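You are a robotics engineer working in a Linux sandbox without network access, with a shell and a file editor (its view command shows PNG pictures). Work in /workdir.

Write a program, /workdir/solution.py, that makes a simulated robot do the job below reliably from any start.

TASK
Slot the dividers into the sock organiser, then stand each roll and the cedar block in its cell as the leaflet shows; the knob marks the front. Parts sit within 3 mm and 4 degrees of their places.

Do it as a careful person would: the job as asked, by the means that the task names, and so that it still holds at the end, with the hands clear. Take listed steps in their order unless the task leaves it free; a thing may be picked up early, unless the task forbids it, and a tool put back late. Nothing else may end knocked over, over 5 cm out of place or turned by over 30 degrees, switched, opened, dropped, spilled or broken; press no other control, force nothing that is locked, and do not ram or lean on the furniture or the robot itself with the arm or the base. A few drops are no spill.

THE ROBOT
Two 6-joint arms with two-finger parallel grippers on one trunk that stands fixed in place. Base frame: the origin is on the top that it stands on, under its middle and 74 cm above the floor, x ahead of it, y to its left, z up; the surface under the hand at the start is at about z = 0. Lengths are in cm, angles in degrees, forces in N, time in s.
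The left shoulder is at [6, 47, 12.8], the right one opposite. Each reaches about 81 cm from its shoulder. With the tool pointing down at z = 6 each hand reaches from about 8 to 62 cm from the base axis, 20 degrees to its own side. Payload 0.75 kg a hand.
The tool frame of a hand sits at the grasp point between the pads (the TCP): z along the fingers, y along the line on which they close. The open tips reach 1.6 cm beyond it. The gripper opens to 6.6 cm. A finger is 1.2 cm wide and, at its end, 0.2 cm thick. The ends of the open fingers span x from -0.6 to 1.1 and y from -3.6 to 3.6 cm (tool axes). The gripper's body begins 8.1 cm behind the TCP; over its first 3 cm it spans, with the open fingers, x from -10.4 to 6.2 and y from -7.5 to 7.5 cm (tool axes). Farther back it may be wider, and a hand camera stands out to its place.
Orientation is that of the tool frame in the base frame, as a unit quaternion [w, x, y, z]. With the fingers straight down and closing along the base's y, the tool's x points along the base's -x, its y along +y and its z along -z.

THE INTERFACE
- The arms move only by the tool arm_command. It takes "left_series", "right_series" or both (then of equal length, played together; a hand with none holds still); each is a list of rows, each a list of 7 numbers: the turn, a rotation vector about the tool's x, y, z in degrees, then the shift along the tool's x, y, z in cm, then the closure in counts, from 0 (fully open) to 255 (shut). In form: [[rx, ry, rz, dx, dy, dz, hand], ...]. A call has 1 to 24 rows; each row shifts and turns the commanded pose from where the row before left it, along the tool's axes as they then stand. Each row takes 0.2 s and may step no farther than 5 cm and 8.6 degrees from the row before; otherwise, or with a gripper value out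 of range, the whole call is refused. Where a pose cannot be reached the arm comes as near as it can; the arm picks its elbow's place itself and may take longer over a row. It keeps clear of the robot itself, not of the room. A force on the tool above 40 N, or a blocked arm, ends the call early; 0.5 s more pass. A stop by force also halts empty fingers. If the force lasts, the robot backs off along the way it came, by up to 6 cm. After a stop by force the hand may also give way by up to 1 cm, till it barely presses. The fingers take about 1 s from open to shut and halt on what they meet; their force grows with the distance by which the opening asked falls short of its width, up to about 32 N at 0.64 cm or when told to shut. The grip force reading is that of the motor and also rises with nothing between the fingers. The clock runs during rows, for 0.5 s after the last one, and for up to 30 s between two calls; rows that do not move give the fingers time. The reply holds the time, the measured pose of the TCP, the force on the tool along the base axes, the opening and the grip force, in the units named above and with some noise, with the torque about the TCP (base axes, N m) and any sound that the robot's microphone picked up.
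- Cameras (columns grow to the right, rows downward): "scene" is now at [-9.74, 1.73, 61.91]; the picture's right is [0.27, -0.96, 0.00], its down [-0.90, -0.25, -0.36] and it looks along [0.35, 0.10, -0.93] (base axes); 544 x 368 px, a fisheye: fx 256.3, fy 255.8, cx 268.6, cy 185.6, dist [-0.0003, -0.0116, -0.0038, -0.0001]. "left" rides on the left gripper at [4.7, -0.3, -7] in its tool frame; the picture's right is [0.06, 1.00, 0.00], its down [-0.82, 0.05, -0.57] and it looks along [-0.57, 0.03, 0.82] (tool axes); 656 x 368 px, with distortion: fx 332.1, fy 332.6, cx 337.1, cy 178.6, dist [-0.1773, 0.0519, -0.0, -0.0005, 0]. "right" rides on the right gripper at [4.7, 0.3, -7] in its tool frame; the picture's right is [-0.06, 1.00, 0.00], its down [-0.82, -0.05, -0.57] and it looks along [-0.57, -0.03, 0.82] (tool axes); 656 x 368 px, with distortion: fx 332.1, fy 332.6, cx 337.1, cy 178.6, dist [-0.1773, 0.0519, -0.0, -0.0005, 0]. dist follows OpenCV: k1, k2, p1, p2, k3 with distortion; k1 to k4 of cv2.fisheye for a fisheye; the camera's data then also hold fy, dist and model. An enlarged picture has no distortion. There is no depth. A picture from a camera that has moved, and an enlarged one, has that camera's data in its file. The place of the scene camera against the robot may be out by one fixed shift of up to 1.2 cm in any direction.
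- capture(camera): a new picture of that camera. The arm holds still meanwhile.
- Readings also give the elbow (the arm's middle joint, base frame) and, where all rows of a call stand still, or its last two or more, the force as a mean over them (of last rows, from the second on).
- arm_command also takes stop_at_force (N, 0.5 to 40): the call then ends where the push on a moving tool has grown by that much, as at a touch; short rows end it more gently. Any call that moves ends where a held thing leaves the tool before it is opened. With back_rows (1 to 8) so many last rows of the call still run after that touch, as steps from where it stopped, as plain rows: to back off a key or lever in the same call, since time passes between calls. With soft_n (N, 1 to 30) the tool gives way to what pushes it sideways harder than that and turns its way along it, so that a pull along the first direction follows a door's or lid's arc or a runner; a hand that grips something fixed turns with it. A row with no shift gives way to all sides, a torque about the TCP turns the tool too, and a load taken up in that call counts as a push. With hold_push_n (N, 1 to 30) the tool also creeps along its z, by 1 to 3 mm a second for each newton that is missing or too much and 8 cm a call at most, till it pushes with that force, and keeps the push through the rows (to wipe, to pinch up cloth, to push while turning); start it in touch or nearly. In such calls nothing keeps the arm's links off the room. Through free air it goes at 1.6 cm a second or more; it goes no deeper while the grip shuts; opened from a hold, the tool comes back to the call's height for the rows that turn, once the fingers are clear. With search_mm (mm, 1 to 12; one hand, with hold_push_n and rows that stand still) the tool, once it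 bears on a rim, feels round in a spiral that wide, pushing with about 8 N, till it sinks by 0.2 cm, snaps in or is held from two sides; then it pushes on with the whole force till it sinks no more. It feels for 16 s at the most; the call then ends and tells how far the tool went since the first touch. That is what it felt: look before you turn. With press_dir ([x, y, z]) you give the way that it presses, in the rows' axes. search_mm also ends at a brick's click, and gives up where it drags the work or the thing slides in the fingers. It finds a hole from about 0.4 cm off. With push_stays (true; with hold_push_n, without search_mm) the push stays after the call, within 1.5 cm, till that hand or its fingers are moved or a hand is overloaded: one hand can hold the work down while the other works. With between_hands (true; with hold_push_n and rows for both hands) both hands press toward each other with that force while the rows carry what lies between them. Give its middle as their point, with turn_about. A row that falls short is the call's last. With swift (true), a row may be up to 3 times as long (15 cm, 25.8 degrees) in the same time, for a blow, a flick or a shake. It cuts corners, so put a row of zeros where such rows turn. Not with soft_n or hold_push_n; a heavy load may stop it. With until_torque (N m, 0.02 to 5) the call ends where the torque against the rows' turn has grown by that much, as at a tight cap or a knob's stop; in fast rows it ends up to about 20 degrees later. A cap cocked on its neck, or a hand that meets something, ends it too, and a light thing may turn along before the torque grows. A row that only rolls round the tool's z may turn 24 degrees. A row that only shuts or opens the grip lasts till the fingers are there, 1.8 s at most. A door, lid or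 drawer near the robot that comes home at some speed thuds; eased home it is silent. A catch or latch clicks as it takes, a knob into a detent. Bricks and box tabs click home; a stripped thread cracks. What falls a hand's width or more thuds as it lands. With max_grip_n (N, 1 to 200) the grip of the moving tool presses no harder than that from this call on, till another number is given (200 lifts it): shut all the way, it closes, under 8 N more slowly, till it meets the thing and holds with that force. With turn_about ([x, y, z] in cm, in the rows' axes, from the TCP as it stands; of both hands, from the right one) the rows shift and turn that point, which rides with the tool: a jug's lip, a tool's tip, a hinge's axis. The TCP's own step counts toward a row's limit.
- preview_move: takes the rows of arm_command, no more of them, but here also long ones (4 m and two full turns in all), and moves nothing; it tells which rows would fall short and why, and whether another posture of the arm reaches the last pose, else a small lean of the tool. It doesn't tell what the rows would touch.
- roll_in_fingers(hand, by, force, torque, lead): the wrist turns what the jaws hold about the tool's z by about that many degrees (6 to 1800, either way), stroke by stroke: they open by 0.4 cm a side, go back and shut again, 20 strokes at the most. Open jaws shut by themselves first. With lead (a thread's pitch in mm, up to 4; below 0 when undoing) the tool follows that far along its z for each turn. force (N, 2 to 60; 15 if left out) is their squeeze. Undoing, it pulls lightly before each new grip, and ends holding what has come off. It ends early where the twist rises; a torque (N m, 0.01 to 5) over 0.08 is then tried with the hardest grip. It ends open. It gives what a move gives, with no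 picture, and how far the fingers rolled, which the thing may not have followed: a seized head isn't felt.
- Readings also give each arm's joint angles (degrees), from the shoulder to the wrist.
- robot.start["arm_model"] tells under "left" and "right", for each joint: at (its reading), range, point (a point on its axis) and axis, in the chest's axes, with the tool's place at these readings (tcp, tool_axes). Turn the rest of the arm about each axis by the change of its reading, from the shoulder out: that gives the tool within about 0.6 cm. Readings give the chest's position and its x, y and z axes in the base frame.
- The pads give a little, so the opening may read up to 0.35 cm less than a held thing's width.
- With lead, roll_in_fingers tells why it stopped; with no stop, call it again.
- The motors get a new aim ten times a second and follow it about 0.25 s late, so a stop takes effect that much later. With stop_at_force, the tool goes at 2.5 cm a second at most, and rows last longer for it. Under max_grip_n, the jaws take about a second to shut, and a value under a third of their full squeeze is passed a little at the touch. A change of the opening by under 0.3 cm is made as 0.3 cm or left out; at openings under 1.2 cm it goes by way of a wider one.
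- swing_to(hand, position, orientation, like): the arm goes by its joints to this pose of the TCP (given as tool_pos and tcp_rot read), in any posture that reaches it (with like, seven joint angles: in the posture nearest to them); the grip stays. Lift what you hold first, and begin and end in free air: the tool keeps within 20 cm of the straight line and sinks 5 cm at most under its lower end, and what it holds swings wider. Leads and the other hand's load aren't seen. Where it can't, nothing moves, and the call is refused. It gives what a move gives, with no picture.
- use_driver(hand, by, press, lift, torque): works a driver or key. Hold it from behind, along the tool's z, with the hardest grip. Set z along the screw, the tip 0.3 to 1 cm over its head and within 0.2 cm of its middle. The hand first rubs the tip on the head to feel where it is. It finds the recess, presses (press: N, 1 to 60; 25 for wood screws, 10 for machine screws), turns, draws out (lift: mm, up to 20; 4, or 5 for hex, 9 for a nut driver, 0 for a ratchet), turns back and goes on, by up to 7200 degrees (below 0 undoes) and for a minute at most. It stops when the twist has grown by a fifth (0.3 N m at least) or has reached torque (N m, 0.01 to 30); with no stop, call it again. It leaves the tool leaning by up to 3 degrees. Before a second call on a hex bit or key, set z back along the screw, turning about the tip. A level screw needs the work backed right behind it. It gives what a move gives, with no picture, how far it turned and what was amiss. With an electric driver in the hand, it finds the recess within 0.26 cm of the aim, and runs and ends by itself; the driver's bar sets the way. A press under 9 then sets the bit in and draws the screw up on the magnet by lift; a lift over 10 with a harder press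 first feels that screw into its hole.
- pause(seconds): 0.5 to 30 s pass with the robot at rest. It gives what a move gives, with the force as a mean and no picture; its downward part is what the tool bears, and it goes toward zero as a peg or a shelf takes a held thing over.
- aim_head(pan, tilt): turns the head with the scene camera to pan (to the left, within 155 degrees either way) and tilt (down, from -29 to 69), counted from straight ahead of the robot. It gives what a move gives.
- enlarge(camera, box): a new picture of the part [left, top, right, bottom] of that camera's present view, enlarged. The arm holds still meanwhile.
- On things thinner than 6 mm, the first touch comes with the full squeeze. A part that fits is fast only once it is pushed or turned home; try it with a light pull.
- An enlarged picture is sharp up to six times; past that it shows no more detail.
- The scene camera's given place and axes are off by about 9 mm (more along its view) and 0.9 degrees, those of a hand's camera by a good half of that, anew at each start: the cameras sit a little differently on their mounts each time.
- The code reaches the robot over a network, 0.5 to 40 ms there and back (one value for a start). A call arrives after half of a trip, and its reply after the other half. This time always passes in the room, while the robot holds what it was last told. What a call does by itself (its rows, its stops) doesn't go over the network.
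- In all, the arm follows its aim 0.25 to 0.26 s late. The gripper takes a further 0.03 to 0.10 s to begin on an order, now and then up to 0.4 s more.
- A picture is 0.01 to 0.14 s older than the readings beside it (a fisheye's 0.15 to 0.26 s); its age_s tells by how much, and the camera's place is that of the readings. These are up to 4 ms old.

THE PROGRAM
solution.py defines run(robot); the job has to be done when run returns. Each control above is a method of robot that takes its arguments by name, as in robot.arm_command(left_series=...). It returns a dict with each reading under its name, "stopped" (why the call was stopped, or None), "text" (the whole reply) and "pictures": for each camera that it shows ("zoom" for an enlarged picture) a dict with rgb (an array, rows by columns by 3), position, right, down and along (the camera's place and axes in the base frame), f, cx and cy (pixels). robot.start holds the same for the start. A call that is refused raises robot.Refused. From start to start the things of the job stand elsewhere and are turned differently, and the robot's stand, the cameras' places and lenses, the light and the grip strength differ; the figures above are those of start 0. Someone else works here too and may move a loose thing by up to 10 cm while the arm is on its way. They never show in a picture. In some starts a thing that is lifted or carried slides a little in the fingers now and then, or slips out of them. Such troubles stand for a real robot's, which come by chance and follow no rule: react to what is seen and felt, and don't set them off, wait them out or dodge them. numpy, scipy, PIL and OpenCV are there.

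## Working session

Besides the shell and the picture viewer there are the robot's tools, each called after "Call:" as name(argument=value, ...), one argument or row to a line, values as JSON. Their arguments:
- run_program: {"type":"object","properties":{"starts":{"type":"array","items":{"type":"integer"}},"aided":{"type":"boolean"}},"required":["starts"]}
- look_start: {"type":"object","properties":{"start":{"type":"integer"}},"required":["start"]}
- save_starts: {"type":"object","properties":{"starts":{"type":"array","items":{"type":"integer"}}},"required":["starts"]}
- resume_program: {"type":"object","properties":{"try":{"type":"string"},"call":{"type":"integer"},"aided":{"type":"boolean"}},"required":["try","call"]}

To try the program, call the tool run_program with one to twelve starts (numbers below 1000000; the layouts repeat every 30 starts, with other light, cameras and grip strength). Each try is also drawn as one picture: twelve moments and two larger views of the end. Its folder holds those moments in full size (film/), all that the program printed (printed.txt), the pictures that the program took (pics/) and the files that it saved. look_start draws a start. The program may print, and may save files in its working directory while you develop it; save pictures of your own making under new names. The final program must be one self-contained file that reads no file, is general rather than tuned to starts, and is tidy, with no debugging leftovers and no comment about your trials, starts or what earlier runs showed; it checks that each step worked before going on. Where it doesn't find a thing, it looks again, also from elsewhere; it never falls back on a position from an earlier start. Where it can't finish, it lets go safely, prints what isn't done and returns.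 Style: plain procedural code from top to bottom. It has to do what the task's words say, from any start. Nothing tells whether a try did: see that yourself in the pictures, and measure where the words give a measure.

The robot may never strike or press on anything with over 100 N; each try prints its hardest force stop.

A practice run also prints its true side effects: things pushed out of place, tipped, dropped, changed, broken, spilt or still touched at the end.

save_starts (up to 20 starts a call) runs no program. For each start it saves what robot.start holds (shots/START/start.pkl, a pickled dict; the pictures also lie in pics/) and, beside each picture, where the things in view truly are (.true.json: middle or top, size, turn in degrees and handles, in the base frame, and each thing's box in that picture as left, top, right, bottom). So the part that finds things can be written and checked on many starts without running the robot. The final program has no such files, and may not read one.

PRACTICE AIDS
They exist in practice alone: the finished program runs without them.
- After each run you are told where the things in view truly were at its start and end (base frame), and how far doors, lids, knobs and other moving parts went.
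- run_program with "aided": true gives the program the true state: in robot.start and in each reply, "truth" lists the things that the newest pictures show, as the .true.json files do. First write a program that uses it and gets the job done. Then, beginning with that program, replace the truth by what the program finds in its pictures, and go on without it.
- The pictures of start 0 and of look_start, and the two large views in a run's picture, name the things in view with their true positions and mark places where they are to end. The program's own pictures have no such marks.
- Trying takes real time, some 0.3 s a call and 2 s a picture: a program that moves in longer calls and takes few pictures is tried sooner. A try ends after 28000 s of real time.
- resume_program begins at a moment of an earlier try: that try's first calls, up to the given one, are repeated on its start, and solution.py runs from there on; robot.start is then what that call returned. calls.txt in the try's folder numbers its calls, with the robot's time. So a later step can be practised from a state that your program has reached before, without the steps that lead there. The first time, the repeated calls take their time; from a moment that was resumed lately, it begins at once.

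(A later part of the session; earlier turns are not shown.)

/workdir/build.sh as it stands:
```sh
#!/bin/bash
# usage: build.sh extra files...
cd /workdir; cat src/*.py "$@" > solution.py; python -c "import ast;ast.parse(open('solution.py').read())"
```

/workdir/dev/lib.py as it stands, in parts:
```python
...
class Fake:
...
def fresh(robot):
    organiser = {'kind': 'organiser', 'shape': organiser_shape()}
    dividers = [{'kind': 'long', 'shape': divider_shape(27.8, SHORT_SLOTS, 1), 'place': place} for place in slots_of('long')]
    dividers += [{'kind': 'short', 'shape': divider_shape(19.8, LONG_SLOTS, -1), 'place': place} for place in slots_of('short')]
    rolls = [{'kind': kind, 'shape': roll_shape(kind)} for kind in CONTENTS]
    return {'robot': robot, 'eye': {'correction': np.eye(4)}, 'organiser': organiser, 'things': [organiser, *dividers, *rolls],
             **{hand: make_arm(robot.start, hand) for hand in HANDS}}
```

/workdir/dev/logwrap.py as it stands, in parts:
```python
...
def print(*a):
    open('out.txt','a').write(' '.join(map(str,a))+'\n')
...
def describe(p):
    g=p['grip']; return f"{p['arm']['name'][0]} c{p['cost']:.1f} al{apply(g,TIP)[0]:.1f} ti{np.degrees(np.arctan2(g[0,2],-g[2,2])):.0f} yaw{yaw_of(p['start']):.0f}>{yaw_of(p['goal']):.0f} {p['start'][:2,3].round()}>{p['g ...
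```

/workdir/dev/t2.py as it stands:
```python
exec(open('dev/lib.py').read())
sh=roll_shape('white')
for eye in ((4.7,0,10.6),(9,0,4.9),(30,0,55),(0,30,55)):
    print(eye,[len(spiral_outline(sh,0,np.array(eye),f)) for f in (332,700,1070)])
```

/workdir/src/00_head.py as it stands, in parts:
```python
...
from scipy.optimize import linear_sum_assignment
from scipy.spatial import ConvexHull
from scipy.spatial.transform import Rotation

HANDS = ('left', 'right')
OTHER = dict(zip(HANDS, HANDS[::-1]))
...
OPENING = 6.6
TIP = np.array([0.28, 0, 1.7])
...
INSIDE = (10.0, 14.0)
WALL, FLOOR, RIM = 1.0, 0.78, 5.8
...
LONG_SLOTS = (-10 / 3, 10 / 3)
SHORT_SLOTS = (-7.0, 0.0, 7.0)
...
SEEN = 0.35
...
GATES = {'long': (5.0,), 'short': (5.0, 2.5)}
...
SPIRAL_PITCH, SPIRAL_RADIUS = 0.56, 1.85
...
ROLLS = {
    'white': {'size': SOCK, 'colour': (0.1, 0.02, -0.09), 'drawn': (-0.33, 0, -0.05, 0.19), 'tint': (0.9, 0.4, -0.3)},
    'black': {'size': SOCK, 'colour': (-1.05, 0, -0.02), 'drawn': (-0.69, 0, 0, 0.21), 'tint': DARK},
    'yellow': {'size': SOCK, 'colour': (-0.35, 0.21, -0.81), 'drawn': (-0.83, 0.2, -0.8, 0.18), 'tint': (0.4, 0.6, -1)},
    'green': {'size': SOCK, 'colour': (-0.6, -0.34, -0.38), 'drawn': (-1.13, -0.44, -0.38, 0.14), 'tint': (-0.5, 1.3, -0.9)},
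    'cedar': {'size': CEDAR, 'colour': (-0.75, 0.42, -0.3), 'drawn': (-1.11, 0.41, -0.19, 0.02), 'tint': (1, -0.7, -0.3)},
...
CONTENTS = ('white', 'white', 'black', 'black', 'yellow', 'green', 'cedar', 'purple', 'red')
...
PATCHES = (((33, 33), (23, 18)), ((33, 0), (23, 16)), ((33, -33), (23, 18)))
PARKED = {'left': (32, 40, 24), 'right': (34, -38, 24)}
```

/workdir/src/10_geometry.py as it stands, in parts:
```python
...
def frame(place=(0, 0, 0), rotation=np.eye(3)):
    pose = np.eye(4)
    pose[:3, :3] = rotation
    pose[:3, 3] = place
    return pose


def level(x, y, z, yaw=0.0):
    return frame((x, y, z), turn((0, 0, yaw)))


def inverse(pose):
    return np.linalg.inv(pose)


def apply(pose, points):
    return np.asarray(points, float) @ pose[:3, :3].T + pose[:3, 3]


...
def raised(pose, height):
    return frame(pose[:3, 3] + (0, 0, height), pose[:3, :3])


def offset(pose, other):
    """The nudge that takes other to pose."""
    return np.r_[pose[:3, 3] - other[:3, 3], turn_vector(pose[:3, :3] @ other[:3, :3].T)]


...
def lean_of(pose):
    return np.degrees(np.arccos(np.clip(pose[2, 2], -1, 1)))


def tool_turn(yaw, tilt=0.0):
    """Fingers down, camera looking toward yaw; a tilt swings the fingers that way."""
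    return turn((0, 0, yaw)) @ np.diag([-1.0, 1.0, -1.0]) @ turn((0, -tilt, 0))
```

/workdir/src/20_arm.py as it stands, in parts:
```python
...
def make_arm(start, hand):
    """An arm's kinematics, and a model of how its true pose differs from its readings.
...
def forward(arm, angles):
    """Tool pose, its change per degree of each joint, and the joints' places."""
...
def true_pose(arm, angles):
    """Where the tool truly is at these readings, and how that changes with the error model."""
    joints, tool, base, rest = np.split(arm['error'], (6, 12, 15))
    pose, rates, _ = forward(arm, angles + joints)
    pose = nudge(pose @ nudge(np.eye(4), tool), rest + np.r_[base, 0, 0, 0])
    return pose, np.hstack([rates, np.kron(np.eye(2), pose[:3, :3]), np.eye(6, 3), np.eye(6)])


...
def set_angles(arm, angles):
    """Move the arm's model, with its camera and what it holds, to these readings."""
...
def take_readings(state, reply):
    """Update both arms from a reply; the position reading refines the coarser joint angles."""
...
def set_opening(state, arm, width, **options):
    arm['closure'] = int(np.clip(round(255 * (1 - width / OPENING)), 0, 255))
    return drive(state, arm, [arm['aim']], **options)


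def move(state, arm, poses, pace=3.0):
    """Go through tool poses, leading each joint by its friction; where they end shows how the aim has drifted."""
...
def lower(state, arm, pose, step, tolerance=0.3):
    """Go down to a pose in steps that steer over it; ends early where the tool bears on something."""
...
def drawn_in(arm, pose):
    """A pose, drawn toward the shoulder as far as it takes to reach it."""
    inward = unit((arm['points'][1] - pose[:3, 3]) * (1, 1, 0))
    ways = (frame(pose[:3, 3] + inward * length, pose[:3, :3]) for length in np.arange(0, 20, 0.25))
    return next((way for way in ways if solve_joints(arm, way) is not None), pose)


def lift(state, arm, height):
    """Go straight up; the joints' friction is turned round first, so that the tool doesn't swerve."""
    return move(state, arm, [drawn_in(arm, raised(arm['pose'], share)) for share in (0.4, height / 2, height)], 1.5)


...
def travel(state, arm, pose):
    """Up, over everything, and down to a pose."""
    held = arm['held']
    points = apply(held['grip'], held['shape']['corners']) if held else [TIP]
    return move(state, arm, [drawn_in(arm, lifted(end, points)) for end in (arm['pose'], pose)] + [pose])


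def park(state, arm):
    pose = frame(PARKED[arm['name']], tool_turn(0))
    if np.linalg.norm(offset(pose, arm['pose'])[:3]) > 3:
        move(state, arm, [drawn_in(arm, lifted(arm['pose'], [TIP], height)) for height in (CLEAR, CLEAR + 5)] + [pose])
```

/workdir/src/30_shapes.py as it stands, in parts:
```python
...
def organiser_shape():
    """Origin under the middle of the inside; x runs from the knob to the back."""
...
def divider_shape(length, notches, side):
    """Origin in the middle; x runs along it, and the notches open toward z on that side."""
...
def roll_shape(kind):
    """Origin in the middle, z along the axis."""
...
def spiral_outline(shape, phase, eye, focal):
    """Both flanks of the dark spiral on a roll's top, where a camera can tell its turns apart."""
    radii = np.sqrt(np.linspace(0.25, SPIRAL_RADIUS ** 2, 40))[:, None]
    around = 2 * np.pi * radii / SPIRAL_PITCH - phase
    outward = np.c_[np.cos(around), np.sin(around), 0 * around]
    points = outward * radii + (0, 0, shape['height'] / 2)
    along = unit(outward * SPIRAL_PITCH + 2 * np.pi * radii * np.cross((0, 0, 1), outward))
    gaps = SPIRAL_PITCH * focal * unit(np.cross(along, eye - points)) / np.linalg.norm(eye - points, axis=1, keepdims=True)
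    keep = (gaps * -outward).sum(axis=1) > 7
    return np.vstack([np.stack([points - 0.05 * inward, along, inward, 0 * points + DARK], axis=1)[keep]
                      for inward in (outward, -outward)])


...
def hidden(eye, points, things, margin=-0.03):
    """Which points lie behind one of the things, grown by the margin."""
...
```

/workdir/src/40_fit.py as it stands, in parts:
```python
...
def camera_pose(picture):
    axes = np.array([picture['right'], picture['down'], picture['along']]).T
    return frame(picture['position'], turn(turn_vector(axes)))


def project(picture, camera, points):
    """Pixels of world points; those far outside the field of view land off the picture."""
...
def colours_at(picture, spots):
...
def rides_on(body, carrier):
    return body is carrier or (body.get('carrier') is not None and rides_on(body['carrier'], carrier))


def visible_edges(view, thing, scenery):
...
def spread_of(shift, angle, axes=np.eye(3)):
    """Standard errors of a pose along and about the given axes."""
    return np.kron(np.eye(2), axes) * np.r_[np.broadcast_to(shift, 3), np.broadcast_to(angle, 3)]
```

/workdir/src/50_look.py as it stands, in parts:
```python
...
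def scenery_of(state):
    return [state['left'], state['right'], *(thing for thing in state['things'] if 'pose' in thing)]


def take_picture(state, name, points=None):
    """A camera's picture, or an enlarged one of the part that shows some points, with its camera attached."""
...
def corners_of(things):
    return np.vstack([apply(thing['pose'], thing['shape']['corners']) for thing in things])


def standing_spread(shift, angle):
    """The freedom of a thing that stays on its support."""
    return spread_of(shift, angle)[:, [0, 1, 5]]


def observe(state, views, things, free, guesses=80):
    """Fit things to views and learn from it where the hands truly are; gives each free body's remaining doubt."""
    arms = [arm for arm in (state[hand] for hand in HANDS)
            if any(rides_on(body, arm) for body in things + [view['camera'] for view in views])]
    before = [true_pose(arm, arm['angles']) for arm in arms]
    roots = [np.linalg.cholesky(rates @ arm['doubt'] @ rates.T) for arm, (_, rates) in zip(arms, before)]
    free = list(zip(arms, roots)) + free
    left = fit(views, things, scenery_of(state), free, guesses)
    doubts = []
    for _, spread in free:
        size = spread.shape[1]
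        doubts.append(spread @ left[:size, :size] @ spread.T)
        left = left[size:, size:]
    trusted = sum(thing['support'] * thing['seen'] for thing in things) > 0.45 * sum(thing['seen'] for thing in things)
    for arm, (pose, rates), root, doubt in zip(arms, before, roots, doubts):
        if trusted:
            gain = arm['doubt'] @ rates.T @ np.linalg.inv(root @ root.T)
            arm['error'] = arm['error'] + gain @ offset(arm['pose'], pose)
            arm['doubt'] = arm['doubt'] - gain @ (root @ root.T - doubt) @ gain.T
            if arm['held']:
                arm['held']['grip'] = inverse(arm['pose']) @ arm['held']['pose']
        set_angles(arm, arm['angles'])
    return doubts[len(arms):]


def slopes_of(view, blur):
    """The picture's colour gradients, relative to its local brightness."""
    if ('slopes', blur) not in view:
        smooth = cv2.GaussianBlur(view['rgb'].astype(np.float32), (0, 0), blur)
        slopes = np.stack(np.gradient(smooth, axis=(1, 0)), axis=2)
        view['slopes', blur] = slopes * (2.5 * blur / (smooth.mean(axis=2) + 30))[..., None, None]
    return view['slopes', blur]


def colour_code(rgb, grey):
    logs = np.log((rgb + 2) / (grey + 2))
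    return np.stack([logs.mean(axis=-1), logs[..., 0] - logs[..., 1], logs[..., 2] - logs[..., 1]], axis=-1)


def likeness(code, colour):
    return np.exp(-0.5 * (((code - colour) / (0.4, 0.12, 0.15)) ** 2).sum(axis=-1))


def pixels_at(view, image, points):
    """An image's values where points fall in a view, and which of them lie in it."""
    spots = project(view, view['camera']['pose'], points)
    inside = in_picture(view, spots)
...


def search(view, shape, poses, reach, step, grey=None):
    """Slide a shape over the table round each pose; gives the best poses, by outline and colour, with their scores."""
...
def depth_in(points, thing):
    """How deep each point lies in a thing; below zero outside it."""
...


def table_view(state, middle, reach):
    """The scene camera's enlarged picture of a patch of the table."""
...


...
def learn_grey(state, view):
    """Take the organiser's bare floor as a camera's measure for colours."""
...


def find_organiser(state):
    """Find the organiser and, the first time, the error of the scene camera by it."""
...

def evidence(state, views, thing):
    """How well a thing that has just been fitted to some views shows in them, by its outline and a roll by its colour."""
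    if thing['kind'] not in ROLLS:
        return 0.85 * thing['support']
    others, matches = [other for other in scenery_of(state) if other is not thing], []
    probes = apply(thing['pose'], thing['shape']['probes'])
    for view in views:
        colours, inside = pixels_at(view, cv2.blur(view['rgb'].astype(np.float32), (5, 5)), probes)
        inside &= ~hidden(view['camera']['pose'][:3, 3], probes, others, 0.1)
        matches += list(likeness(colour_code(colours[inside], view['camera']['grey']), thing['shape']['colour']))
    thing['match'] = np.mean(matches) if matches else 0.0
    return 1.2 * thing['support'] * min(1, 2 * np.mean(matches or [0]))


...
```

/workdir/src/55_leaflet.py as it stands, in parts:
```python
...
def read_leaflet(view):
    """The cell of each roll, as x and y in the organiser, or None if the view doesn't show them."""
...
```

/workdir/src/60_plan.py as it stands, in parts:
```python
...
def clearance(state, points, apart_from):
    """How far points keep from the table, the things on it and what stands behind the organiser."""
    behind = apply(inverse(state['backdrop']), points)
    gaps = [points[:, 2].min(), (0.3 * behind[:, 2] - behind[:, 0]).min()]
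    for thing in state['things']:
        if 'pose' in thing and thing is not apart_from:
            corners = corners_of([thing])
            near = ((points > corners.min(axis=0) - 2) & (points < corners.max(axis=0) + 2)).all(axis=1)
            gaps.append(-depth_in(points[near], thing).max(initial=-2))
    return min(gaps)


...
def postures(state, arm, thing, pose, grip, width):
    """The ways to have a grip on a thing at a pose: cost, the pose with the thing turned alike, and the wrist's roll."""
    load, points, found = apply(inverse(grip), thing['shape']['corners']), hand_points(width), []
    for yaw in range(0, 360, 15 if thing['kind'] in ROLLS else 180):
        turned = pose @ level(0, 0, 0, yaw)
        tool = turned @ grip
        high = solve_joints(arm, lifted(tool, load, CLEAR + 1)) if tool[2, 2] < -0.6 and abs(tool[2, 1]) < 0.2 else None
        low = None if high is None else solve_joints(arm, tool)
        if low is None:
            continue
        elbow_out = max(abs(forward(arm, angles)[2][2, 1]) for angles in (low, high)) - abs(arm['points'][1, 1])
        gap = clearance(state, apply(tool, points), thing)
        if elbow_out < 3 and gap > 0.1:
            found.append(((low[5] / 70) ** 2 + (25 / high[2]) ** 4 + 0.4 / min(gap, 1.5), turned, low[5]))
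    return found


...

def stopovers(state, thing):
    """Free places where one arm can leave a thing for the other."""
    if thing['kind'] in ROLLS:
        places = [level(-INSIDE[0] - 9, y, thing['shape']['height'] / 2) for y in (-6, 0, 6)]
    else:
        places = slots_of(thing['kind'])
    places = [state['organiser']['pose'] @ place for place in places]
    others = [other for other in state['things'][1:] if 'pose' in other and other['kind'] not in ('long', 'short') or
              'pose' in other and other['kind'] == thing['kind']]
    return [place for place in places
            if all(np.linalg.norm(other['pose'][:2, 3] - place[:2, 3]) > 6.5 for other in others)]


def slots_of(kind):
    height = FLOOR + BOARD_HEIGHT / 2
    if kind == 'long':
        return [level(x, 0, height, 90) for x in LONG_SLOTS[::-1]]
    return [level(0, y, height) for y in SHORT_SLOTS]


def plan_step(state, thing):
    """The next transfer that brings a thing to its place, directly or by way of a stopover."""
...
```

```bash
cd /workdir && sed -i 's/keep = (gaps \* -outward)/keep = (gaps * outward)/' src/30_shapes.py && python3 dev/t2.py && python3 - <<'EOF'
def sub(f,a,b,cnt=1):
    s=open(f).read(); assert a in s,(f,a); open(f,'w').write(s.replace(a,b,cnt))
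def between(f,a,b,new):
    s=open(f).read(); i=s.index(a); j=s.index(b,i) if b else len(s); open(f,'w').write(s[:i]+new+s[j:])
f='src/50_look.py'
between(f,'def observe(','def slopes_of(','''def observe(state, views, things, free, guesses=80):
    """Fit things to views and learn from it where the hands truly are; tells whether the first thing and most others show."""
    arms = [arm for arm in (state[hand] for hand in HANDS)
            if any(rides_on(body, arm) for body in things + [view['camera'] for view in views])]
    before = [true_pose(arm, arm['angles']) for arm in arms]
    roots = [np.linalg.cholesky(rates @ arm['doubt'] @ rates.T) for arm, (_, rates) in zip(arms, before)]
    scenery = scenery_of(state)
    poses = [body['pose'] for body in scenery]
    centre_on_spiral(views, things[0])
    left = fit(views, things, scenery, list(zip(arms, roots)) + free, guesses)
    support = np.average([thing['support'] for thing in things], weights=[thing['seen'] + 1 for thing in things])
    shown = support > 0.45 and things[0]['support'] > SEEN
    for arm, (pose, rates), root, part in zip(arms, before, roots, (slice(0, 6), slice(6, 12))) if shown else []:
        gain = arm['doubt'] @ rates.T @ np.linalg.inv(root @ root.T)
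        arm['error'] = arm['error'] + gain @ offset(arm['pose'], pose)
        arm['doubt'] = arm['doubt'] - gain @ root @ (np.eye(6) - left[part, part]) @ root.T @ gain.T
        if arm['held']:
            arm['held']['grip'] = inverse(arm['pose']) @ arm['held']['pose']
    for body, pose in [] if shown else zip(scenery, poses):
        body['pose'] = pose
    for arm in arms:
        set_angles(arm, arm['angles'])
    return shown


def centre_on_spiral(views, thing):
    """Shift a roll across its axis to where the spiral on its top shows best, and note how the spiral is turned."""
    if thing['kind'] not in ROLLS or thing['kind'] == 'cedar':
        return
    eyes = [apply(inverse(thing['pose']), view['camera']['pose'][:3, 3]) for view in views]
    for view, eye in zip(views, eyes):
        if len(spiral_outline(thing['shape'], 0, eye, view['f'])) > 60:
            x, y = np.mgrid[-3.2:3.21:0.04, -3.2:3.21:0.04]
            top = apply(thing['pose'], np.dstack([x, y, 0 * x + thing['shape']['height'] / 2]))
            light = np.log(colours_at(view, project(view, view['camera']['pose'], top)).mean(axis=2) + 20)
            lines = np.minimum(cv2.morphologyEx(light, cv2.MORPH_BLACKHAT, np.ones((7, 7))), 0.12)
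            radius = np.hypot(x, y)
            wave = np.exp(1j * (2 * np.pi * radius / SPIRAL_PITCH - np.arctan2(y, x))) * (radius < SPIRAL_RADIUS)
            match = fftconvolve(lines - lines.mean(), wave[::-1, ::-1], 'same').ravel()
            best = np.argmax(np.abs(match) * (radius.ravel() < 1.3))
            thing['pose'] = thing['pose'] @ frame((x.flat[best], y.flat[best], 0))
            if 'phase' not in thing:
                thing['phase'] = np.angle(match[best])
            return


''')
between(f,'def evidence(',None,'''def colour_match(state, views, thing):
    """How well the colours agree with a thing where the views show it."""
    others, matches = [other for other in scenery_of(state) if other is not thing], []
    probes = apply(thing['pose'], thing['shape']['probes'])
    for view in views:
        colours, inside = pixels_at(view, cv2.blur(view['rgb'].astype(np.float32), (5, 5)), probes)
        inside &= ~hidden(view['camera']['pose'][:3, 3], probes, others, 0.1)
        matches += list(likeness(colour_code(colours[inside], view['camera']['grey']), thing['shape']['colour']))
    return np.mean(matches or [0])


def rate(state, views, thing):
    """Fit a standing thing to some views and tell how well it shows there, by its outline and a roll also by its colour."""
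    centre_on_spiral(views, thing)
    fit(views, [thing], scenery_of(state), [(thing, standing_spread(0.3, 0.7))], 40)
    if thing['kind'] in ROLLS:
        return 1.2 * thing['support'] * min(1, 3 * colour_match(state, views, thing))
    return 0.85 * thing['support']


def resting_poses(thing, middle):
    """The ways in which a thing can stand on the table."""
    yaws = [0] if thing['kind'] in ROLLS else range(0, 180, 3)
    return [level(*middle, 0.4 + thing['shape']['height'] / 2, yaw) for yaw in yaws]


def settled(state, thing, pose):
    """A pose, lifted onto the organiser's floor if it lies within its walls."""
    inside = (np.abs(apply(inverse(state['organiser']['pose']), pose[:3, 3])[:2]) < INSIDE).all()
    return raised(pose, FLOOR + thing['shape']['height'] / 2 - pose[2, 3]) if inside else pose


def is_free(state, thing, pose):
    """Whether a thing can be at a pose: in front of the backdrop, and not in another thing, though dividers may cross."""
    gaps = sorted(clearance(state, probe[None], None) for probe in apply(pose, thing['shape']['probes']))
    return gaps[0 if thing['kind'] in ROLLS else 2] > 0.5


def apart(pose, other):
    return np.linalg.norm(pose[:2, 3] - other[:2, 3])


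def find_things(state, views):
    """Search the views, each of a patch of the table, for the things without a pose."""
    for kind in dict.fromkeys(thing['kind'] for thing in state['things'] if 'pose' not in thing):
        lost = [thing for thing in state['things'] if thing['kind'] == kind and 'pose' not in thing]
        found, trials = [], []
        for view, patch in ((view, view['patch']) for view in views if 'patch' in view):
            found += search(view, lost[0]['shape'], resting_poses(lost[0], patch[0]), patch[1], 0.35, view['camera']['grey'])
        for _, pose in sorted(found, key=lambda candidate: -candidate[0]):
            pose = settled(state, lost[0], pose)
            if len(trials) < 4 + 2 * len(lost) and all(apart(pose, trial['pose']) > 1.5 for trial in trials):
                trials += [{'kind': kind, 'shape': lost[0]['shape'], 'pose': pose}] * is_free(state, lost[0], pose).item()
        for trial in trials:
            rating = rate(state, views, trial)
            trial['rating'] = rating * 0.7 ** sum(apart(trial['pose'], pose) < 1.5 for pose in state['mirages'])
        for trial in sorted(trials, key=lambda trial: -trial['rating']):
            if lost and trial['rating'] > SEEN and is_free(state, trial, trial['pose']):
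                lost.pop(0).update(trial)


def forget(thing):
    for trait in ('pose', 'phase', 'carrier', 'placed'):
        thing.pop(trait, None)


def hand_view(state, patch):
    """A picture of a patch of the table from high over it, by the nearer hand."""
    arm = state['left' if patch[0][1] > 0 else 'right']
    travel(state, arm, drawn_in(arm, frame((patch[0][0] - 8, patch[0][1], 30), tool_turn(0, -15))))
    view = take_picture(state, arm['name'])
    view.update(camera={trait: arm['camera'][trait] for trait in ('pose', 'grey')}, patch=patch)
    park(state, arm)
    return view


def survey(state):
    """With the arms out of the way, find again whatever is no longer where it was; tells whether the organiser was found."""
    for hand in HANDS:
        park(state, state[hand])
    if not find_organiser(state):
        return False
    views = [take_picture(state, 'scene', corners_of([state['organiser']]))]
    views += [{**table_view(state, *patch), 'patch': patch} for patch in PATCHES]
    for thing in [thing for thing in state['things'][1:] if 'pose' in thing]:
        if rate(state, views, thing) < (SEEN if thing.get('placed') else 0.5):
            forget(thing)
    find_things(state, views)
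    return True


''')
sub('src/00_head.py',"from scipy.spatial import ConvexHull\n","from scipy.signal import fftconvolve\nfrom scipy.spatial import ConvexHull\n")
f='src/60_plan.py'
between(f,'def stopovers(','def slots_of(','''def stopovers(state, thing):
    """Free places where one arm can leave a thing for the other."""
    if thing['kind'] in ROLLS:
        places = [level(-INSIDE[0] - 9, y, thing['shape']['height'] / 2) for y in (-6, 0, 6)]
    else:
        places = slots_of(thing['kind'])
    taken = [other['pose'] for other in state['things'] if 'pose' in other and other['kind'] in (*ROLLS, thing['kind'])]
    places = [state['organiser']['pose'] @ place for place in places]
    return [place for place in places if all(apart(place, pose) > 6.5 for pose in taken)]


''')
EOF
cat > src/70_act.py <<'EOF'
# ---------------------------------------------------------------- picking and placing

def calibrate(state, arm):
    """Learn how the hand's camera sits by the fingers, and the arm's errors from two views of the organiser."""
    organiser, side = state['organiser'], np.sign(arm['points'][0, 1])
    for x, y, yaw in ((-5, 9, -40), (2, 12, -100)):
        travel(state, arm, organiser['pose'] @ frame((x, y * side, 20), tool_turn(yaw * side, 5)))
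        take_readings(state, state['robot'].pause(seconds=0.5))
        view = take_picture(state, arm['name'])
        if 'grey' not in arm['camera']:
            arm['camera']['pose'] = arm['pose'] @ inverse(forward(arm, arm['angles'])[0]) @ camera_pose(view)
            fit([view], [arm], [], [(arm['camera'], spread_of(0.4, 0.3))])
            arm['mount'] = inverse(arm['pose']) @ arm['camera']['pose']
        observe(state, [view], [organiser], [], 200)
        learn_grey(state, view)
    park(state, arm)


def grip_spread(arm, doubt, swing):
    """The freedom of a held thing: it slides along the pads and swings about the fingertips."""
    spread = spread_of(np.array([0.3, 0.08, 0.3]) * doubt, (1.5 * doubt, swing, 0.5 * doubt), arm['pose'][:3, :3])
    lever = arm['held']['pose'][:3, 3] - apply(arm['pose'], TIP)
    spread[:3, 3:] = np.radians(np.cross(spread[3:, 3:].T, lever)).T
    return spread


def look(state, arm, thing, spread):
    """Measure a thing and what stands round it with the hand's camera and a second one; tells whether they were there."""
    around = [other for other in state['things'] if other is not thing and 'pose' in other
              and apart(other['pose'], thing['pose']) < (24 if other is state['organiser'] else 13)]
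    free = [(thing, spread)] + [(other, standing_spread(0.15, 0.3)) for other in around if not other.get('carrier')]
    second = state.get('watcher') or 'scene'
    shown = corners_of([thing] + around) if second == 'scene' else apply(thing['pose'], thing['shape']['corners'] * 1.4)
    return observe(state, [take_picture(state, arm['name']), take_picture(state, second, shown)], [thing] + around, free)


def holds(arm, thing):
    return abs(arm['width'] + 0.13 - thing['shape']['width']) < 0.1 + 0.1 * thing['shape']['width']


def check_grip(state, arm, doubt, swing):
    """Measure how the held thing lies in the fingers; tells whether it is still there."""
    thing = arm['held']
    return holds(arm, thing) and any(look(state, arm, thing, grip_spread(arm, doubt * wider, swing * wider)) for wider in (1, 3))


def let_go(state, arm, width):
    """Open the fingers and draw them up."""
    set_opening(state, arm, width)
    if arm['held']:
        arm['held']['carrier'], arm['held'] = None, None
    lift(state, arm, 4)


def pick(state, arm, thing, grip):
    """Take a thing up; tells what went wrong, if anything did."""
    set_opening(state, arm, thing['shape']['approach'])
    if travel(state, arm, raised(thing['pose'] @ grip, 3.6)):
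        return 'the hand could not get to it'
    thing.update(carrier=None, placed=False)
    thing.pop('phase', None)
    if not look(state, arm, thing, standing_spread(0.5, 1)):
        state['mirages'].append(thing['pose'])
        forget(thing)
        return 'it was not where it had been'
    lower(state, arm, thing['pose'] @ grip, 0.9, 0.15)
    set_opening(state, arm, 0)
    if not holds(arm, thing):
        let_go(state, arm, thing['shape']['approach'])
        return 'the fingers missed it'
    held = inverse(arm['pose']) @ thing['pose']
    held[1, 3] -= apply(held @ grip, TIP)[1]
    thing.update(carrier=arm, grip=held, origin=thing['pose'])
    arm['held'] = thing
    lift(state, arm, 4)
    return None if holds(arm, thing) else 'it slipped out of the fingers'


def tool_for(state, thing, place, height):
    """The tool pose that has the held thing at some height over a place in the organiser's frame."""
    return raised(state['organiser']['pose'] @ place, height) @ inverse(thing['grip'])


def miss_of(state, thing, place):
    return offset(inverse(state['organiser']['pose']) @ thing['pose'], place)


def post_watcher(state, arm, place):
    """A short divider shows edge-on to its own hand and to the scene camera, so the other hand looks from the side."""
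    other = state[OTHER[arm['name']]]
    side = np.sign(other['points'][0, 1])
    pose = state['organiser']['pose'] @ frame((0, place[1, 3] + 21 * side, 21), tool_turn(-90 * side, 45))
    set_opening(state, other, OPENING)
    state['watcher'] = None if travel(state, other, pose) else other['name']


def straighten(state, arm, thing, place, grip):
    """Rest a divider that has swung in the fingers on the rims, which turns it level again."""
    level_grip = inverse(frame(apply(inverse(thing['grip']), TIP), grip[:3, :3]) @ frame(-TIP))
    dip = (inverse(level_grip) @ thing['grip'])[2, 0]
    shift = -np.sign(dip) * 0.7 if thing['kind'] == 'long' else np.sign(place[0, 0]) * 0.9
    thing['grip'], rest = level_grip, place @ level(shift, 0, 0)
    move(state, arm, [drawn_in(arm, tool_for(state, thing, rest, height + 14 * abs(dip))) for height in (6.5, 5.6)], 1.5)
    lower(state, arm, tool_for(state, thing, rest, 5.0), 0.6)
    lift(state, arm, 2)
    check_grip(state, arm, 1, 3)


def enter(state, arm, thing, place, grip, gate):
    """Lower a held divider past the height at which it meets its slots, trying anew while it catches on them."""
    aim = frame((-0.04 * (thing['kind'] == 'short'), 0, 0)) @ place
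    for _ in range(12):
        lower(state, arm, tool_for(state, thing, aim, gate - 0.9), 0.35)
        if not check_grip(state, arm, 0.4, 3):
            return False
        if corners_of([thing])[:, 2].max() < RIM + gate - 0.4:
            return True
        lift(state, arm, gate + 2.2 - miss_of(state, thing, place)[2])
        if gate == GATES['long'][0] and np.linalg.norm(offset(inverse(thing['grip']), grip)[3:]) > 6:
            straighten(state, arm, thing, place, grip)
        move(state, arm, [drawn_in(arm, tool_for(state, thing, aim, gate + height)) for height in (2.3, 1.5)], 1.5)
        if not check_grip(state, arm, 0.4, 1.5):
            return False
    return False


def bring(state, arm, thing, place):
    """Carry the held thing over a place, which may have moved with the organiser; tells whether it is seen there."""
    aside = frame((0.8 * (thing['kind'] == 'short'), 0, 0))
    for _ in range(2):
        if travel(state, arm, tool_for(state, thing, aside @ place, 7)) or not holds(arm, thing):
            return False
        if thing['kind'] == 'short':
            post_watcher(state, arm, place)
        if check_grip(state, arm, 1, 3):
            return True
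        park(state, state[OTHER[arm['name']]])
        find_organiser(state)
    return False


def put(state, arm, thing, place, grip):
    """Set the held thing down at a place in the organiser's frame; tells what went wrong, if anything did."""
    if not bring(state, arm, thing, place):
        return 'it did not get over its place'
    if thing['kind'] in ROLLS:
        lower(state, arm, tool_for(state, thing, place, 1.2), 1.0)
        if not check_grip(state, arm, 0.5, 2):
            return 'it was lost from sight on the way down'
        lower(state, arm, tool_for(state, thing, place, 0.1), 0.4, 0.11)
    elif all(enter(state, arm, thing, place, grip, gate) for gate in GATES[thing['kind']]):
        lower(state, arm, tool_for(state, thing, place, -0.1), 0.6)
    else:
        return 'it did not go into its slots'
    let_go(state, arm, thing['shape']['release'])
    thing['pose'] = state['organiser']['pose'] @ place
    if not look(state, arm, thing, spread_of((0.2, 0.2, 0.05 if thing['kind'] in ROLLS else 0.3), 0.5)):
        return 'it was not where it had been put'
    return None


def put_back(state, arm, thing):
    """Leave a thing where it was taken from, if it is still in the fingers."""
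    if holds(arm, thing):
        tool = thing['origin'] @ inverse(thing['grip'])
        travel(state, arm, raised(tool, 3))
        lower(state, arm, tool, 0.4, 0.15)
        let_go(state, arm, thing['shape']['release'])
        thing['pose'] = thing['origin']
    else:
        let_go(state, arm, thing['shape']['approach'])
        forget(thing)


EOF
cat > src/90_run.py <<'EOF'
# ---------------------------------------------------------------- the job

def is_placed(state, thing, tolerance):
    return np.linalg.norm(miss_of(state, thing, thing['place'])[:3]) < tolerance and lean_of(thing['pose']) < 3


def transfer(state, thing):
    """Bring a thing one step nearer to its place; tells what went wrong, if anything did."""
    step = plan_step(state, thing)
    if step is None:
        return 'no hand can reach it'
    arm, place = step['arm'], inverse(state['organiser']['pose']) @ step['goal']
    park(state, state[OTHER[arm['name']]])
    thing['pose'] = step['start']
    trouble = pick(state, arm, thing, step['grip']) or put(state, arm, thing, place, step['grip'])
    state['watcher'] = None
    if arm['held']:
        put_back(state, arm, thing)
    if not trouble and is_placed(state, thing, 0.2):
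        thing.update(placed=True, carrier=state['organiser'])
    return trouble


def find_cells(state):
    """Read the leaflet with the scene camera or, failing that, with the right hand's."""
    cells = read_leaflet(table_view(state, apply(state['backdrop'], (7, -14, 0))[:2], (8, 24)))
    arm = state['right']
    for y in (-20, -8, -28, 4):
        if cells is None:
            travel(state, arm, drawn_in(arm, state['backdrop'] @ frame((-16, y, 17), tool_turn(0, 25))))
            cells = read_leaflet(take_picture(state, 'right'))
    return cells


def finish(state, thing):
    """Work on a thing till it is in its place; tells what stands in the way, if it can't be done."""
    for _ in range(8):
        if 'pose' not in thing:
            find_things(state, [hand_view(state, patch) for patch in PATCHES])
        if 'pose' not in thing:
            return 'it was not found'
        trouble = transfer(state, thing)
        if thing.get('placed'):
            return None
        if trouble and not survey(state):
            return 'the organiser was lost from sight'
    return trouble or 'it did not come to rest in its place'


def run(robot):
    organiser = {'kind': 'organiser', 'shape': organiser_shape()}
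    dividers = [{'kind': 'long', 'shape': divider_shape(27.8, SHORT_SLOTS, 1), 'place': place} for place in slots_of('long')]
    dividers += [{'kind': 'short', 'shape': divider_shape(19.8, LONG_SLOTS, -1), 'place': place} for place in slots_of('short')]
    rolls = [{'kind': kind, 'shape': roll_shape(kind)} for kind in CONTENTS]
    state = {'robot': robot, 'eye': {'correction': np.eye(4)}, 'organiser': organiser, 'things': [organiser, *dividers, *rolls],
             'mirages': [], **{hand: make_arm(robot.start, hand) for hand in HANDS}}

    for pan, tilt in HEAD_POSES:
        take_readings(state, robot.aim_head(pan=pan, tilt=tilt))
        if survey(state):
            break
    else:
        print('Nothing is done: the organiser was not found.')
        return
    for hand in HANDS[::-1]:
        calibrate(state, state[hand])
    cells = find_cells(state)
    for roll, cell in zip(rolls, cells or []):
        roll['place'] = level(*cell, FLOOR + roll['shape']['height'] / 2)

    for _ in range(3):
        for thing in dividers + rolls:
            if not thing.get('placed'):
                thing['trouble'] = finish(state, thing) if 'place' in thing else 'the leaflet could not be read'
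            if not thing.get('placed') and thing['kind'] not in ROLLS:
                break
        survey(state)
        for thing in dividers + rolls:
            thing['placed'] = 'pose' in thing and 'place' in thing and is_placed(state, thing, 0.28)
        if all(thing['placed'] for thing in dividers + rolls):
            print('Done: all dividers and rolls are in their places.')
            return
    for thing in dividers + rolls:
        if not thing['placed']:
            print(f"Not done: a {thing['kind']} piece, because {thing.get('trouble') or 'it is not in its place'}.")
EOF
sed -i "s/^PARKED = /HEAD_POSES = ((0, 58), (0, 50), (25, 58), (-25, 58))\nPARKED = /" src/00_head.py
cat > dev/hooks.py <<'EOF'
_fit=fit; _n=[0]; DBG={'save':True}
def overlay(view,things,scenery,scale=1.0):
    im=cv2.resize(np.ascontiguousarray(view['rgb'][:,:,::-1]),None,fx=scale,fy=scale,interpolation=cv2.INTER_CUBIC)
    for k,t in enumerate(things):
        r=visible_edges(view,t,scenery)
        for a in project(view,view['camera']['pose'],r[:,0]):
            cv2.circle(im,tuple((((a+.5)*scale-.5)*8).astype(int).tolist()),5,[(0,0,255),(0,255,0),(255,255,0),(255,0,255),(0,255,255)][k%5],-1,cv2.LINE_AA,3)
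    return im
def now(): return len(DBG['state']['robot'].log)
def fit(views,things,scenery,free,guesses=120):
    old=[b['pose'].copy() for b,_ in free]
    c=_fit(views,things,scenery,free,guesses); _n[0]+=1
    if len(views)<3:
        print(f'  fit@{now()}',' '.join(f"{t.get('kind',t.get('name'))[:3]}:{t['seen']}/{t['support']:.2f}" for t in things),'|',' '.join(f"{b.get('name',b.get('kind','cam'))[:3]}{offset(b['pose'],o)}" for (b,_),o in list(zip(free,old))[:3]))
        for i,v in enumerate(views): cv2.imwrite(f'fit{now():04d}_{i}.jpg',overlay(v,things,scenery),[1,88])
    return c
def truth_of(state,thing):
    """truth of thing relative to the organiser, from the newest reply"""
    if 'pose' not in thing: return 'no pose'
    mine=inverse(state['organiser']['pose'])@thing['pose']; s=f"{thing['kind']} est {mine[:3,3]} lean {lean_of(mine):.1f}"
    T=next((r['truth'] for _,_,r in state['robot'].log[::-1] if r.get('truth')),None)
    if T is None: return s
    o=next(t for _,_,r in state['robot'].log[::-1] for t in r.get('truth',[]) if t['name']=='sock organiser')
    O=level(*o['centre'][:2],0,o['yaw']+90)@level(1.2,0,0)
    t=min(T,key=lambda t:np.linalg.norm(apply(inverse(O),t['centre'])-mine[:3,3])+(t['name']=='sock organiser')*9)
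    return s+f" err {mine[:3,3]-apply(inverse(O),t['centre'])} tilt {t['tilt']}"
def wrap(name,after=None,before=None):
    f=globals()[name]
    def g(*a,**k):
        b=before(*a) if before else None
        r=f(*a,**k)
        if after: after(r,b,*a)
        return r
    globals()[name]=g
def _snap(state,arm,thing,spread):
    pickle.dump(({k:v for k,v in state.items() if k!='robot'},arm,thing,spread),open(f'look{now():04d}.pkl','wb'))
    return thing['grip'] if thing.get('carrier') is arm else None
wrap('take_readings',None,lambda state,r:DBG.update(state=state))
wrap('look',lambda r,b,state,arm,thing,sp:print('look' if r else 'LOOKFAIL',now(),truth_of(state,thing),f"sup {thing['support']:.2f}",'' if b is None else f"slid {offset(thing['grip'],b)[[0,2,4]]}"),_snap)
wrap('plan_step',lambda r,b,state,thing:print('=====',now(),thing['kind'],describe(r) if r else None))
wrap('transfer',lambda r,b,state,thing:print('RESULT',now(),r,thing.get('placed'),truth_of(state,thing)))
wrap('lower',lambda r,b,state,arm,pose,*a:print('  lowered',now(),offset(arm['pose'],pose),arm['force']))
wrap('rate',lambda r,b,state,views,thing:print('  rate',truth_of(state,thing),round(float(r),2)))
wrap('survey',lambda r,b,state:print('SURVEY',now(),r,'lost',[t['kind'] for t in state['things'] if 'pose' not in t]))
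for _name in ('straighten','put_back','hand_view'): wrap(_name,None,lambda *a,_name=_name:print(_name.upper(),now()))
EOF
cat > dev/t3.py <<'EOF'
exec(open('dev/lib.py').read())
_rate=rate
def rate(st,v,t):
    r=_rate(st,v,t); out.append((t['kind'],round(float(r),2),t['pose'][:2,3].round().tolist())); return r
for d in ('runs/019_start2','runs/019_start3','runs/019_start11'):
    out=[]; t0=time.time()
    R=Fake(d); st=fresh(R); st['mirages']=[]; take_readings(st,R.all[3][2]); find_organiser(st)
    views=[{**table_view(st,*p),'patch':p} for p in PATCHES]
    find_things(st,views)
    print(d,time.time()-t0,[(t['kind'],round(float(t['rating']),2),t['pose'][:2,3].round().tolist()) if 'pose' in t else None for t in st['things'][1:]])
    got=[(t['kind'],round(float(t['rating']),2)) for t in st['things'][1:] if 'pose' in t]
    print('   false',[o for o in out if o[:2] not in got and o[1]>0.4])
EOF
python3 dev/t3.py
```

```text
(4.7, 0, 10.6) [80, 80, 80]
(9, 0, 4.9) [22, 60, 80]
(30, 0, 55) [0, 0, 80]
(0, 30, 55) [0, 0, 80]
runs/019_start2 13.683213710784912 [('long', 0.7, [44.0, 25.0]), ('long', 0.61, [40.0, 25.0]), ('short', 0.71, [32.0, 25.0]), ('short', 0.71, [28.0, 25.0]), ('short', 0.6, [36.0, 25.0]), ('white', 0.97, [37.0, -47.0]), ('white', 0.8, [45.0, -31.0]), ('black', 1.0, [45.0, -47.0]), ('black', 0.71, [28.0, -39.0]), ('yellow', 1.09, [28.0, -47.0]), ('green', 0.96, [45.0, -39.0]), ('cedar', 1.15, [37.0, -39.0]), ('purple', 0.71, [28.0, -31.0]), ('red', 1.13, [37.0, -30.0])]
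   false [('long', 0.55, [44.0, 27.0]), ('long', 0.54, [44.0, 32.0]), ('long', 0.51, [44.0, 29.0]), ('long', 0.54, [44.0, 23.0]), ('long', 0.53, [44.0, 20.0]), ('long', 0.59, [44.0, 18.0]), ('short', 0.49, [32.0, 23.0]), ('white', 0.42, [38.0, -49.0]), ('white', 0.43, [47.0, -32.0]), ('white', 0.44, [47.0, 8.0]), ('black', 0.5, [43.0, -46.0])]
runs/019_start3 12.848297357559204 [('long', 0.64, [43.0, 35.0]), ('long', 0.61, [39.0, 35.0]), ('short', 0.7, [27.0, 34.0]), ('short', 0.67, [31.0, 34.0]), None, ('white', 0.92, [34.0, -37.0]), ('white', 0.72, [42.0, -20.0]), ('black', 0.97, [42.0, -37.0]), ('black', 0.79, [26.0, -29.0]), ('yellow', 1.09, [26.0, -37.0]), ('green', 0.98, [42.0, -29.0]), ('cedar', 1.16, [34.0, -29.0]), ('purple', 0.71, [26.0, -21.0]), ('red', 1.1, [34.0, -21.0])]
   false [('long', 0.47, [42.0, 42.0]), ('long', 0.44, [43.0, 28.0]), ('long', 0.45, [43.0, 33.0]), ('long', 0.47, [42.0, 37.0]), ('long', 0.45, [42.0, 39.0]), ('long', 0.43, [39.0, 28.0]), ('white', 0.46, [45.0, -21.0]), ('white', 0.43, [47.0, 33.0]), ('black', 0.46, [41.0, -36.0])]
runs/019_start11 13.38198709487915 [('long', 0.67, [42.0, 30.0]), ('long', 0.61, [38.0, 29.0]), ('short', 0.7, [26.0, 29.0]), ('short', 0.69, [30.0, 29.0]), None, ('white', 0.94, [35.0, -42.0]), ('white', 0.8, [43.0, -26.0]), ('black', 0.94, [43.0, -42.0]), ('black', 0.8, [27.0, -34.0]), ('yellow', 1.09, [27.0, -42.0]), ('green', 1.02, [43.0, -34.0]), ('cedar', 1.17, [35.0, -34.0]), ('purple', 0.74, [27.0, -26.0]), ('red', 1.1, [35.0, -26.0])]
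   false [('long', 0.52, [42.0, 32.0]), ('long', 0.47, [42.0, 27.0]), ('long', 0.5, [42.0, 37.0]), ('long', 0.48, [43.0, 25.0]), ('long', 0.51, [43.0, 23.0]), ('long', 0.48, [42.0, 34.0]), ('white', 0.47, [45.0, -26.0]), ('white', 0.43, [42.0, -19.0]), ('black', 0.51, [40.0, -40.0]), ('red', 0.42, [33.0, -25.0])]
```

```bash
cd /workdir && python3 - <<'EOF'
def sub(f,a,b,cnt=1):
    s=open(f).read(); assert a in s,(f,a); open(f,'w').write(s.replace(a,b,cnt))
f='src/50_look.py'
sub(f,"for _ in range(8):\n            best = np.argmax(scores)","for _ in range(25):\n            best = np.argmax(scores)")
sub(f,'''        for _, pose in sorted(found, key=lambda candidate: -candidate[0]):
            pose = settled(state, lost[0], pose)
            if len(trials) < 4 + 2 * len(lost) and all(apart(pose, trial['pose']) > 1.5 for trial in trials):
                trials += [{'kind': kind, 'shape': lost[0]['shape'], 'pose': pose}] * is_free(state, lost[0], pose).item()
''','''        for _, pose in sorted(found, key=lambda candidate: -candidate[0])[:600]:
            if len(trials) < 4 + 3 * len(lost) and all(apart(pose, trial['pose']) > 1.5 for trial in trials):
                trial = {'kind': kind, 'shape': lost[0]['shape'], 'pose': settled(state, lost[0], pose)}
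                trials += [trial] if is_free(state, trial) else []
''')
sub(f,"is_free(state, trial, trial['pose'])","is_free(state, trial)")
sub(f,'''def is_free(state, thing, pose):
    """Whether a thing can be at a pose: in front of the backdrop, and not in another thing, though dividers may cross."""
    gaps = sorted(clearance(state, probe[None], None) for probe in apply(pose, thing['shape']['probes']))
    return gaps[0 if thing['kind'] in ROLLS else 2] > 0.5
''','''def is_free(state, thing):
    """Whether a thing can be at its pose: in front of the backdrop, and not in another thing, though dividers may cross."""
    gaps = clearance(state, apply(thing['pose'], thing['shape']['probes']), thing)
    return (gaps < 0.5).sum() <= (0 if thing['kind'] in ROLLS else 2)
''')
f='src/60_plan.py'
sub(f,'''    """How far points keep from the table, the things on it and what stands behind the organiser."""
    behind = apply(inverse(state['backdrop']), points)
    gaps = [points[:, 2].min(), (0.3 * behind[:, 2] - behind[:, 0]).min()]
''','''    """How far each point keeps from the table, the things on it and what stands behind the organiser."""
    behind = apply(inverse(state['backdrop']), points)
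    gaps = np.minimum(points[:, 2], 0.3 * behind[:, 2] - behind[:, 0])
''')
sub(f,'''            gaps.append(-depth_in(points[near], thing).max(initial=-2))
    return min(gaps)
''','''            if near.any():
                gaps[near] = np.minimum(gaps[near], -depth_in(points[near], thing))
    return gaps
''')
sub(f,"gap = clearance(state, apply(tool, points), thing)","gap = clearance(state, apply(tool, points), thing).min()")
EOF
python3 dev/t3.py
```

```text
runs/019_start2 14.034705638885498 [('long', 0.7, [44.0, 25.0]), ('long', 0.61, [40.0, 25.0]), ('short', 0.71, [32.0, 25.0]), ('short', 0.71, [28.0, 25.0]), ('short', 0.6, [36.0, 25.0]), ('white', 0.97, [37.0, -47.0]), ('white', 0.8, [45.0, -31.0]), ('black', 1.0, [45.0, -47.0]), ('black', 0.71, [28.0, -39.0]), ('yellow', 1.09, [28.0, -47.0]), ('green', 0.96, [45.0, -39.0]), ('cedar', 1.15, [37.0, -39.0]), ('purple', 0.71, [28.0, -31.0]), ('red', 1.13, [37.0, -30.0])]
   false [('long', 0.55, [44.0, 27.0]), ('long', 0.54, [44.0, 32.0]), ('long', 0.51, [44.0, 29.0]), ('long', 0.54, [44.0, 23.0]), ('long', 0.53, [44.0, 20.0]), ('long', 0.59, [44.0, 18.0]), ('long', 0.47, [32.0, 29.0]), ('long', 0.43, [28.0, 21.0]), ('short', 0.49, [32.0, 23.0]), ('short', 0.5, [28.0, 23.0]), ('short', 0.48, [28.0, 21.0]), ('short', 0.5, [28.0, 27.0]), ('short', 0.48, [32.0, 21.0]), ('short', 0.5, [32.0, 27.0]), ('short', 0.47, [32.0, 29.0]), ('short', 0.47, [28.0, 29.0]), ('short', 0.46, [32.0, 18.0]), ('short', 0.46, [28.0, 18.0]), ('white', 0.42, [38.0, -49.0]), ('white', 0.43, [47.0, -32.0]), ('white', 0.44, [47.0, 8.0]), ('black', 0.5, [43.0, -46.0]), ('black', 0.5, [41.0, -44.0])]
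runs/019_start3 13.349904775619507 [('long', 0.64, [43.0, 35.0]), ('long', 0.61, [39.0, 35.0]), ('short', 0.7, [27.0, 34.0]), ('short', 0.67, [31.0, 34.0]), ('short', 0.58, [35.0, 35.0]), ('white', 0.92, [34.0, -37.0]), ('white', 0.72, [42.0, -20.0]), ('black', 0.97, [42.0, -37.0]), ('black', 0.79, [26.0, -29.0]), ('yellow', 1.09, [26.0, -37.0]), ('green', 0.98, [42.0, -29.0]), ('cedar', 1.16, [34.0, -29.0]), ('purple', 0.71, [26.0, -21.0]), ('red', 1.1, [34.0, -21.0])]
   false [('long', 0.47, [42.0, 42.0]), ('long', 0.44, [43.0, 28.0]), ('long', 0.45, [43.0, 33.0]), ('long', 0.47, [42.0, 37.0]), ('long', 0.45, [42.0, 39.0]), ('long', 0.43, [39.0, 28.0]), ('long', 0.41, [38.0, 37.0]), ('long', 0.44, [43.0, 31.0]), ('short', 0.5, [27.0, 32.0]), ('short', 0.49, [27.0, 36.0]), ('short', 0.43, [27.0, 30.0]), ('short', 0.47, [31.0, 36.0]), ('short', 0.44, [31.0, 32.0]), ('short', 0.46, [26.0, 38.0]), ('white', 0.46, [45.0, -21.0]), ('white', 0.43, [47.0, 33.0]), ('black', 0.46, [41.0, -36.0])]
runs/019_start11 13.970086336135864 [('long', 0.67, [42.0, 30.0]), ('long', 0.61, [38.0, 29.0]), ('short', 0.7, [26.0, 29.0]), ('short', 0.69, [30.0, 29.0]), ('short', 0.59, [34.0, 29.0]), ('white', 0.94, [35.0, -42.0]), ('white', 0.8, [43.0, -26.0]), ('black', 0.94, [43.0, -42.0]), ('black', 0.8, [27.0, -34.0]), ('yellow', 1.09, [27.0, -42.0]), ('green', 1.02, [43.0, -34.0]), ('cedar', 1.17, [35.0, -34.0]), ('purple', 0.74, [27.0, -26.0]), ('red', 1.1, [35.0, -26.0])]
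   false [('long', 0.52, [42.0, 32.0]), ('long', 0.47, [42.0, 27.0]), ('long', 0.5, [42.0, 37.0]), ('long', 0.48, [43.0, 25.0]), ('long', 0.51, [43.0, 23.0]), ('long', 0.48, [42.0, 34.0]), ('long', 0.46, [30.0, 33.0]), ('short', 0.45, [30.0, 31.0]), ('short', 0.42, [31.0, 26.0]), ('short', 0.47, [27.0, 27.0]), ('short', 0.46, [26.0, 32.0]), ('short', 0.43, [27.0, 25.0]), ('short', 0.44, [27.0, 22.0]), ('short', 0.43, [26.0, 35.0]), ('short', 0.44, [30.0, 34.0]), ('short', 0.42, [30.0, 36.0]), ('white', 0.47, [45.0, -26.0]), ('white', 0.43, [42.0, -19.0]), ('white', 0.44, [40.0, -46.0]), ('black', 0.51, [40.0, -40.0]), ('red', 0.42, [33.0, -25.0])]
```

```bash
cd /workdir && ./build.sh dev/logwrap.py dev/hooks.py && python3 -c "import solution"
```

```text
(no output)
```

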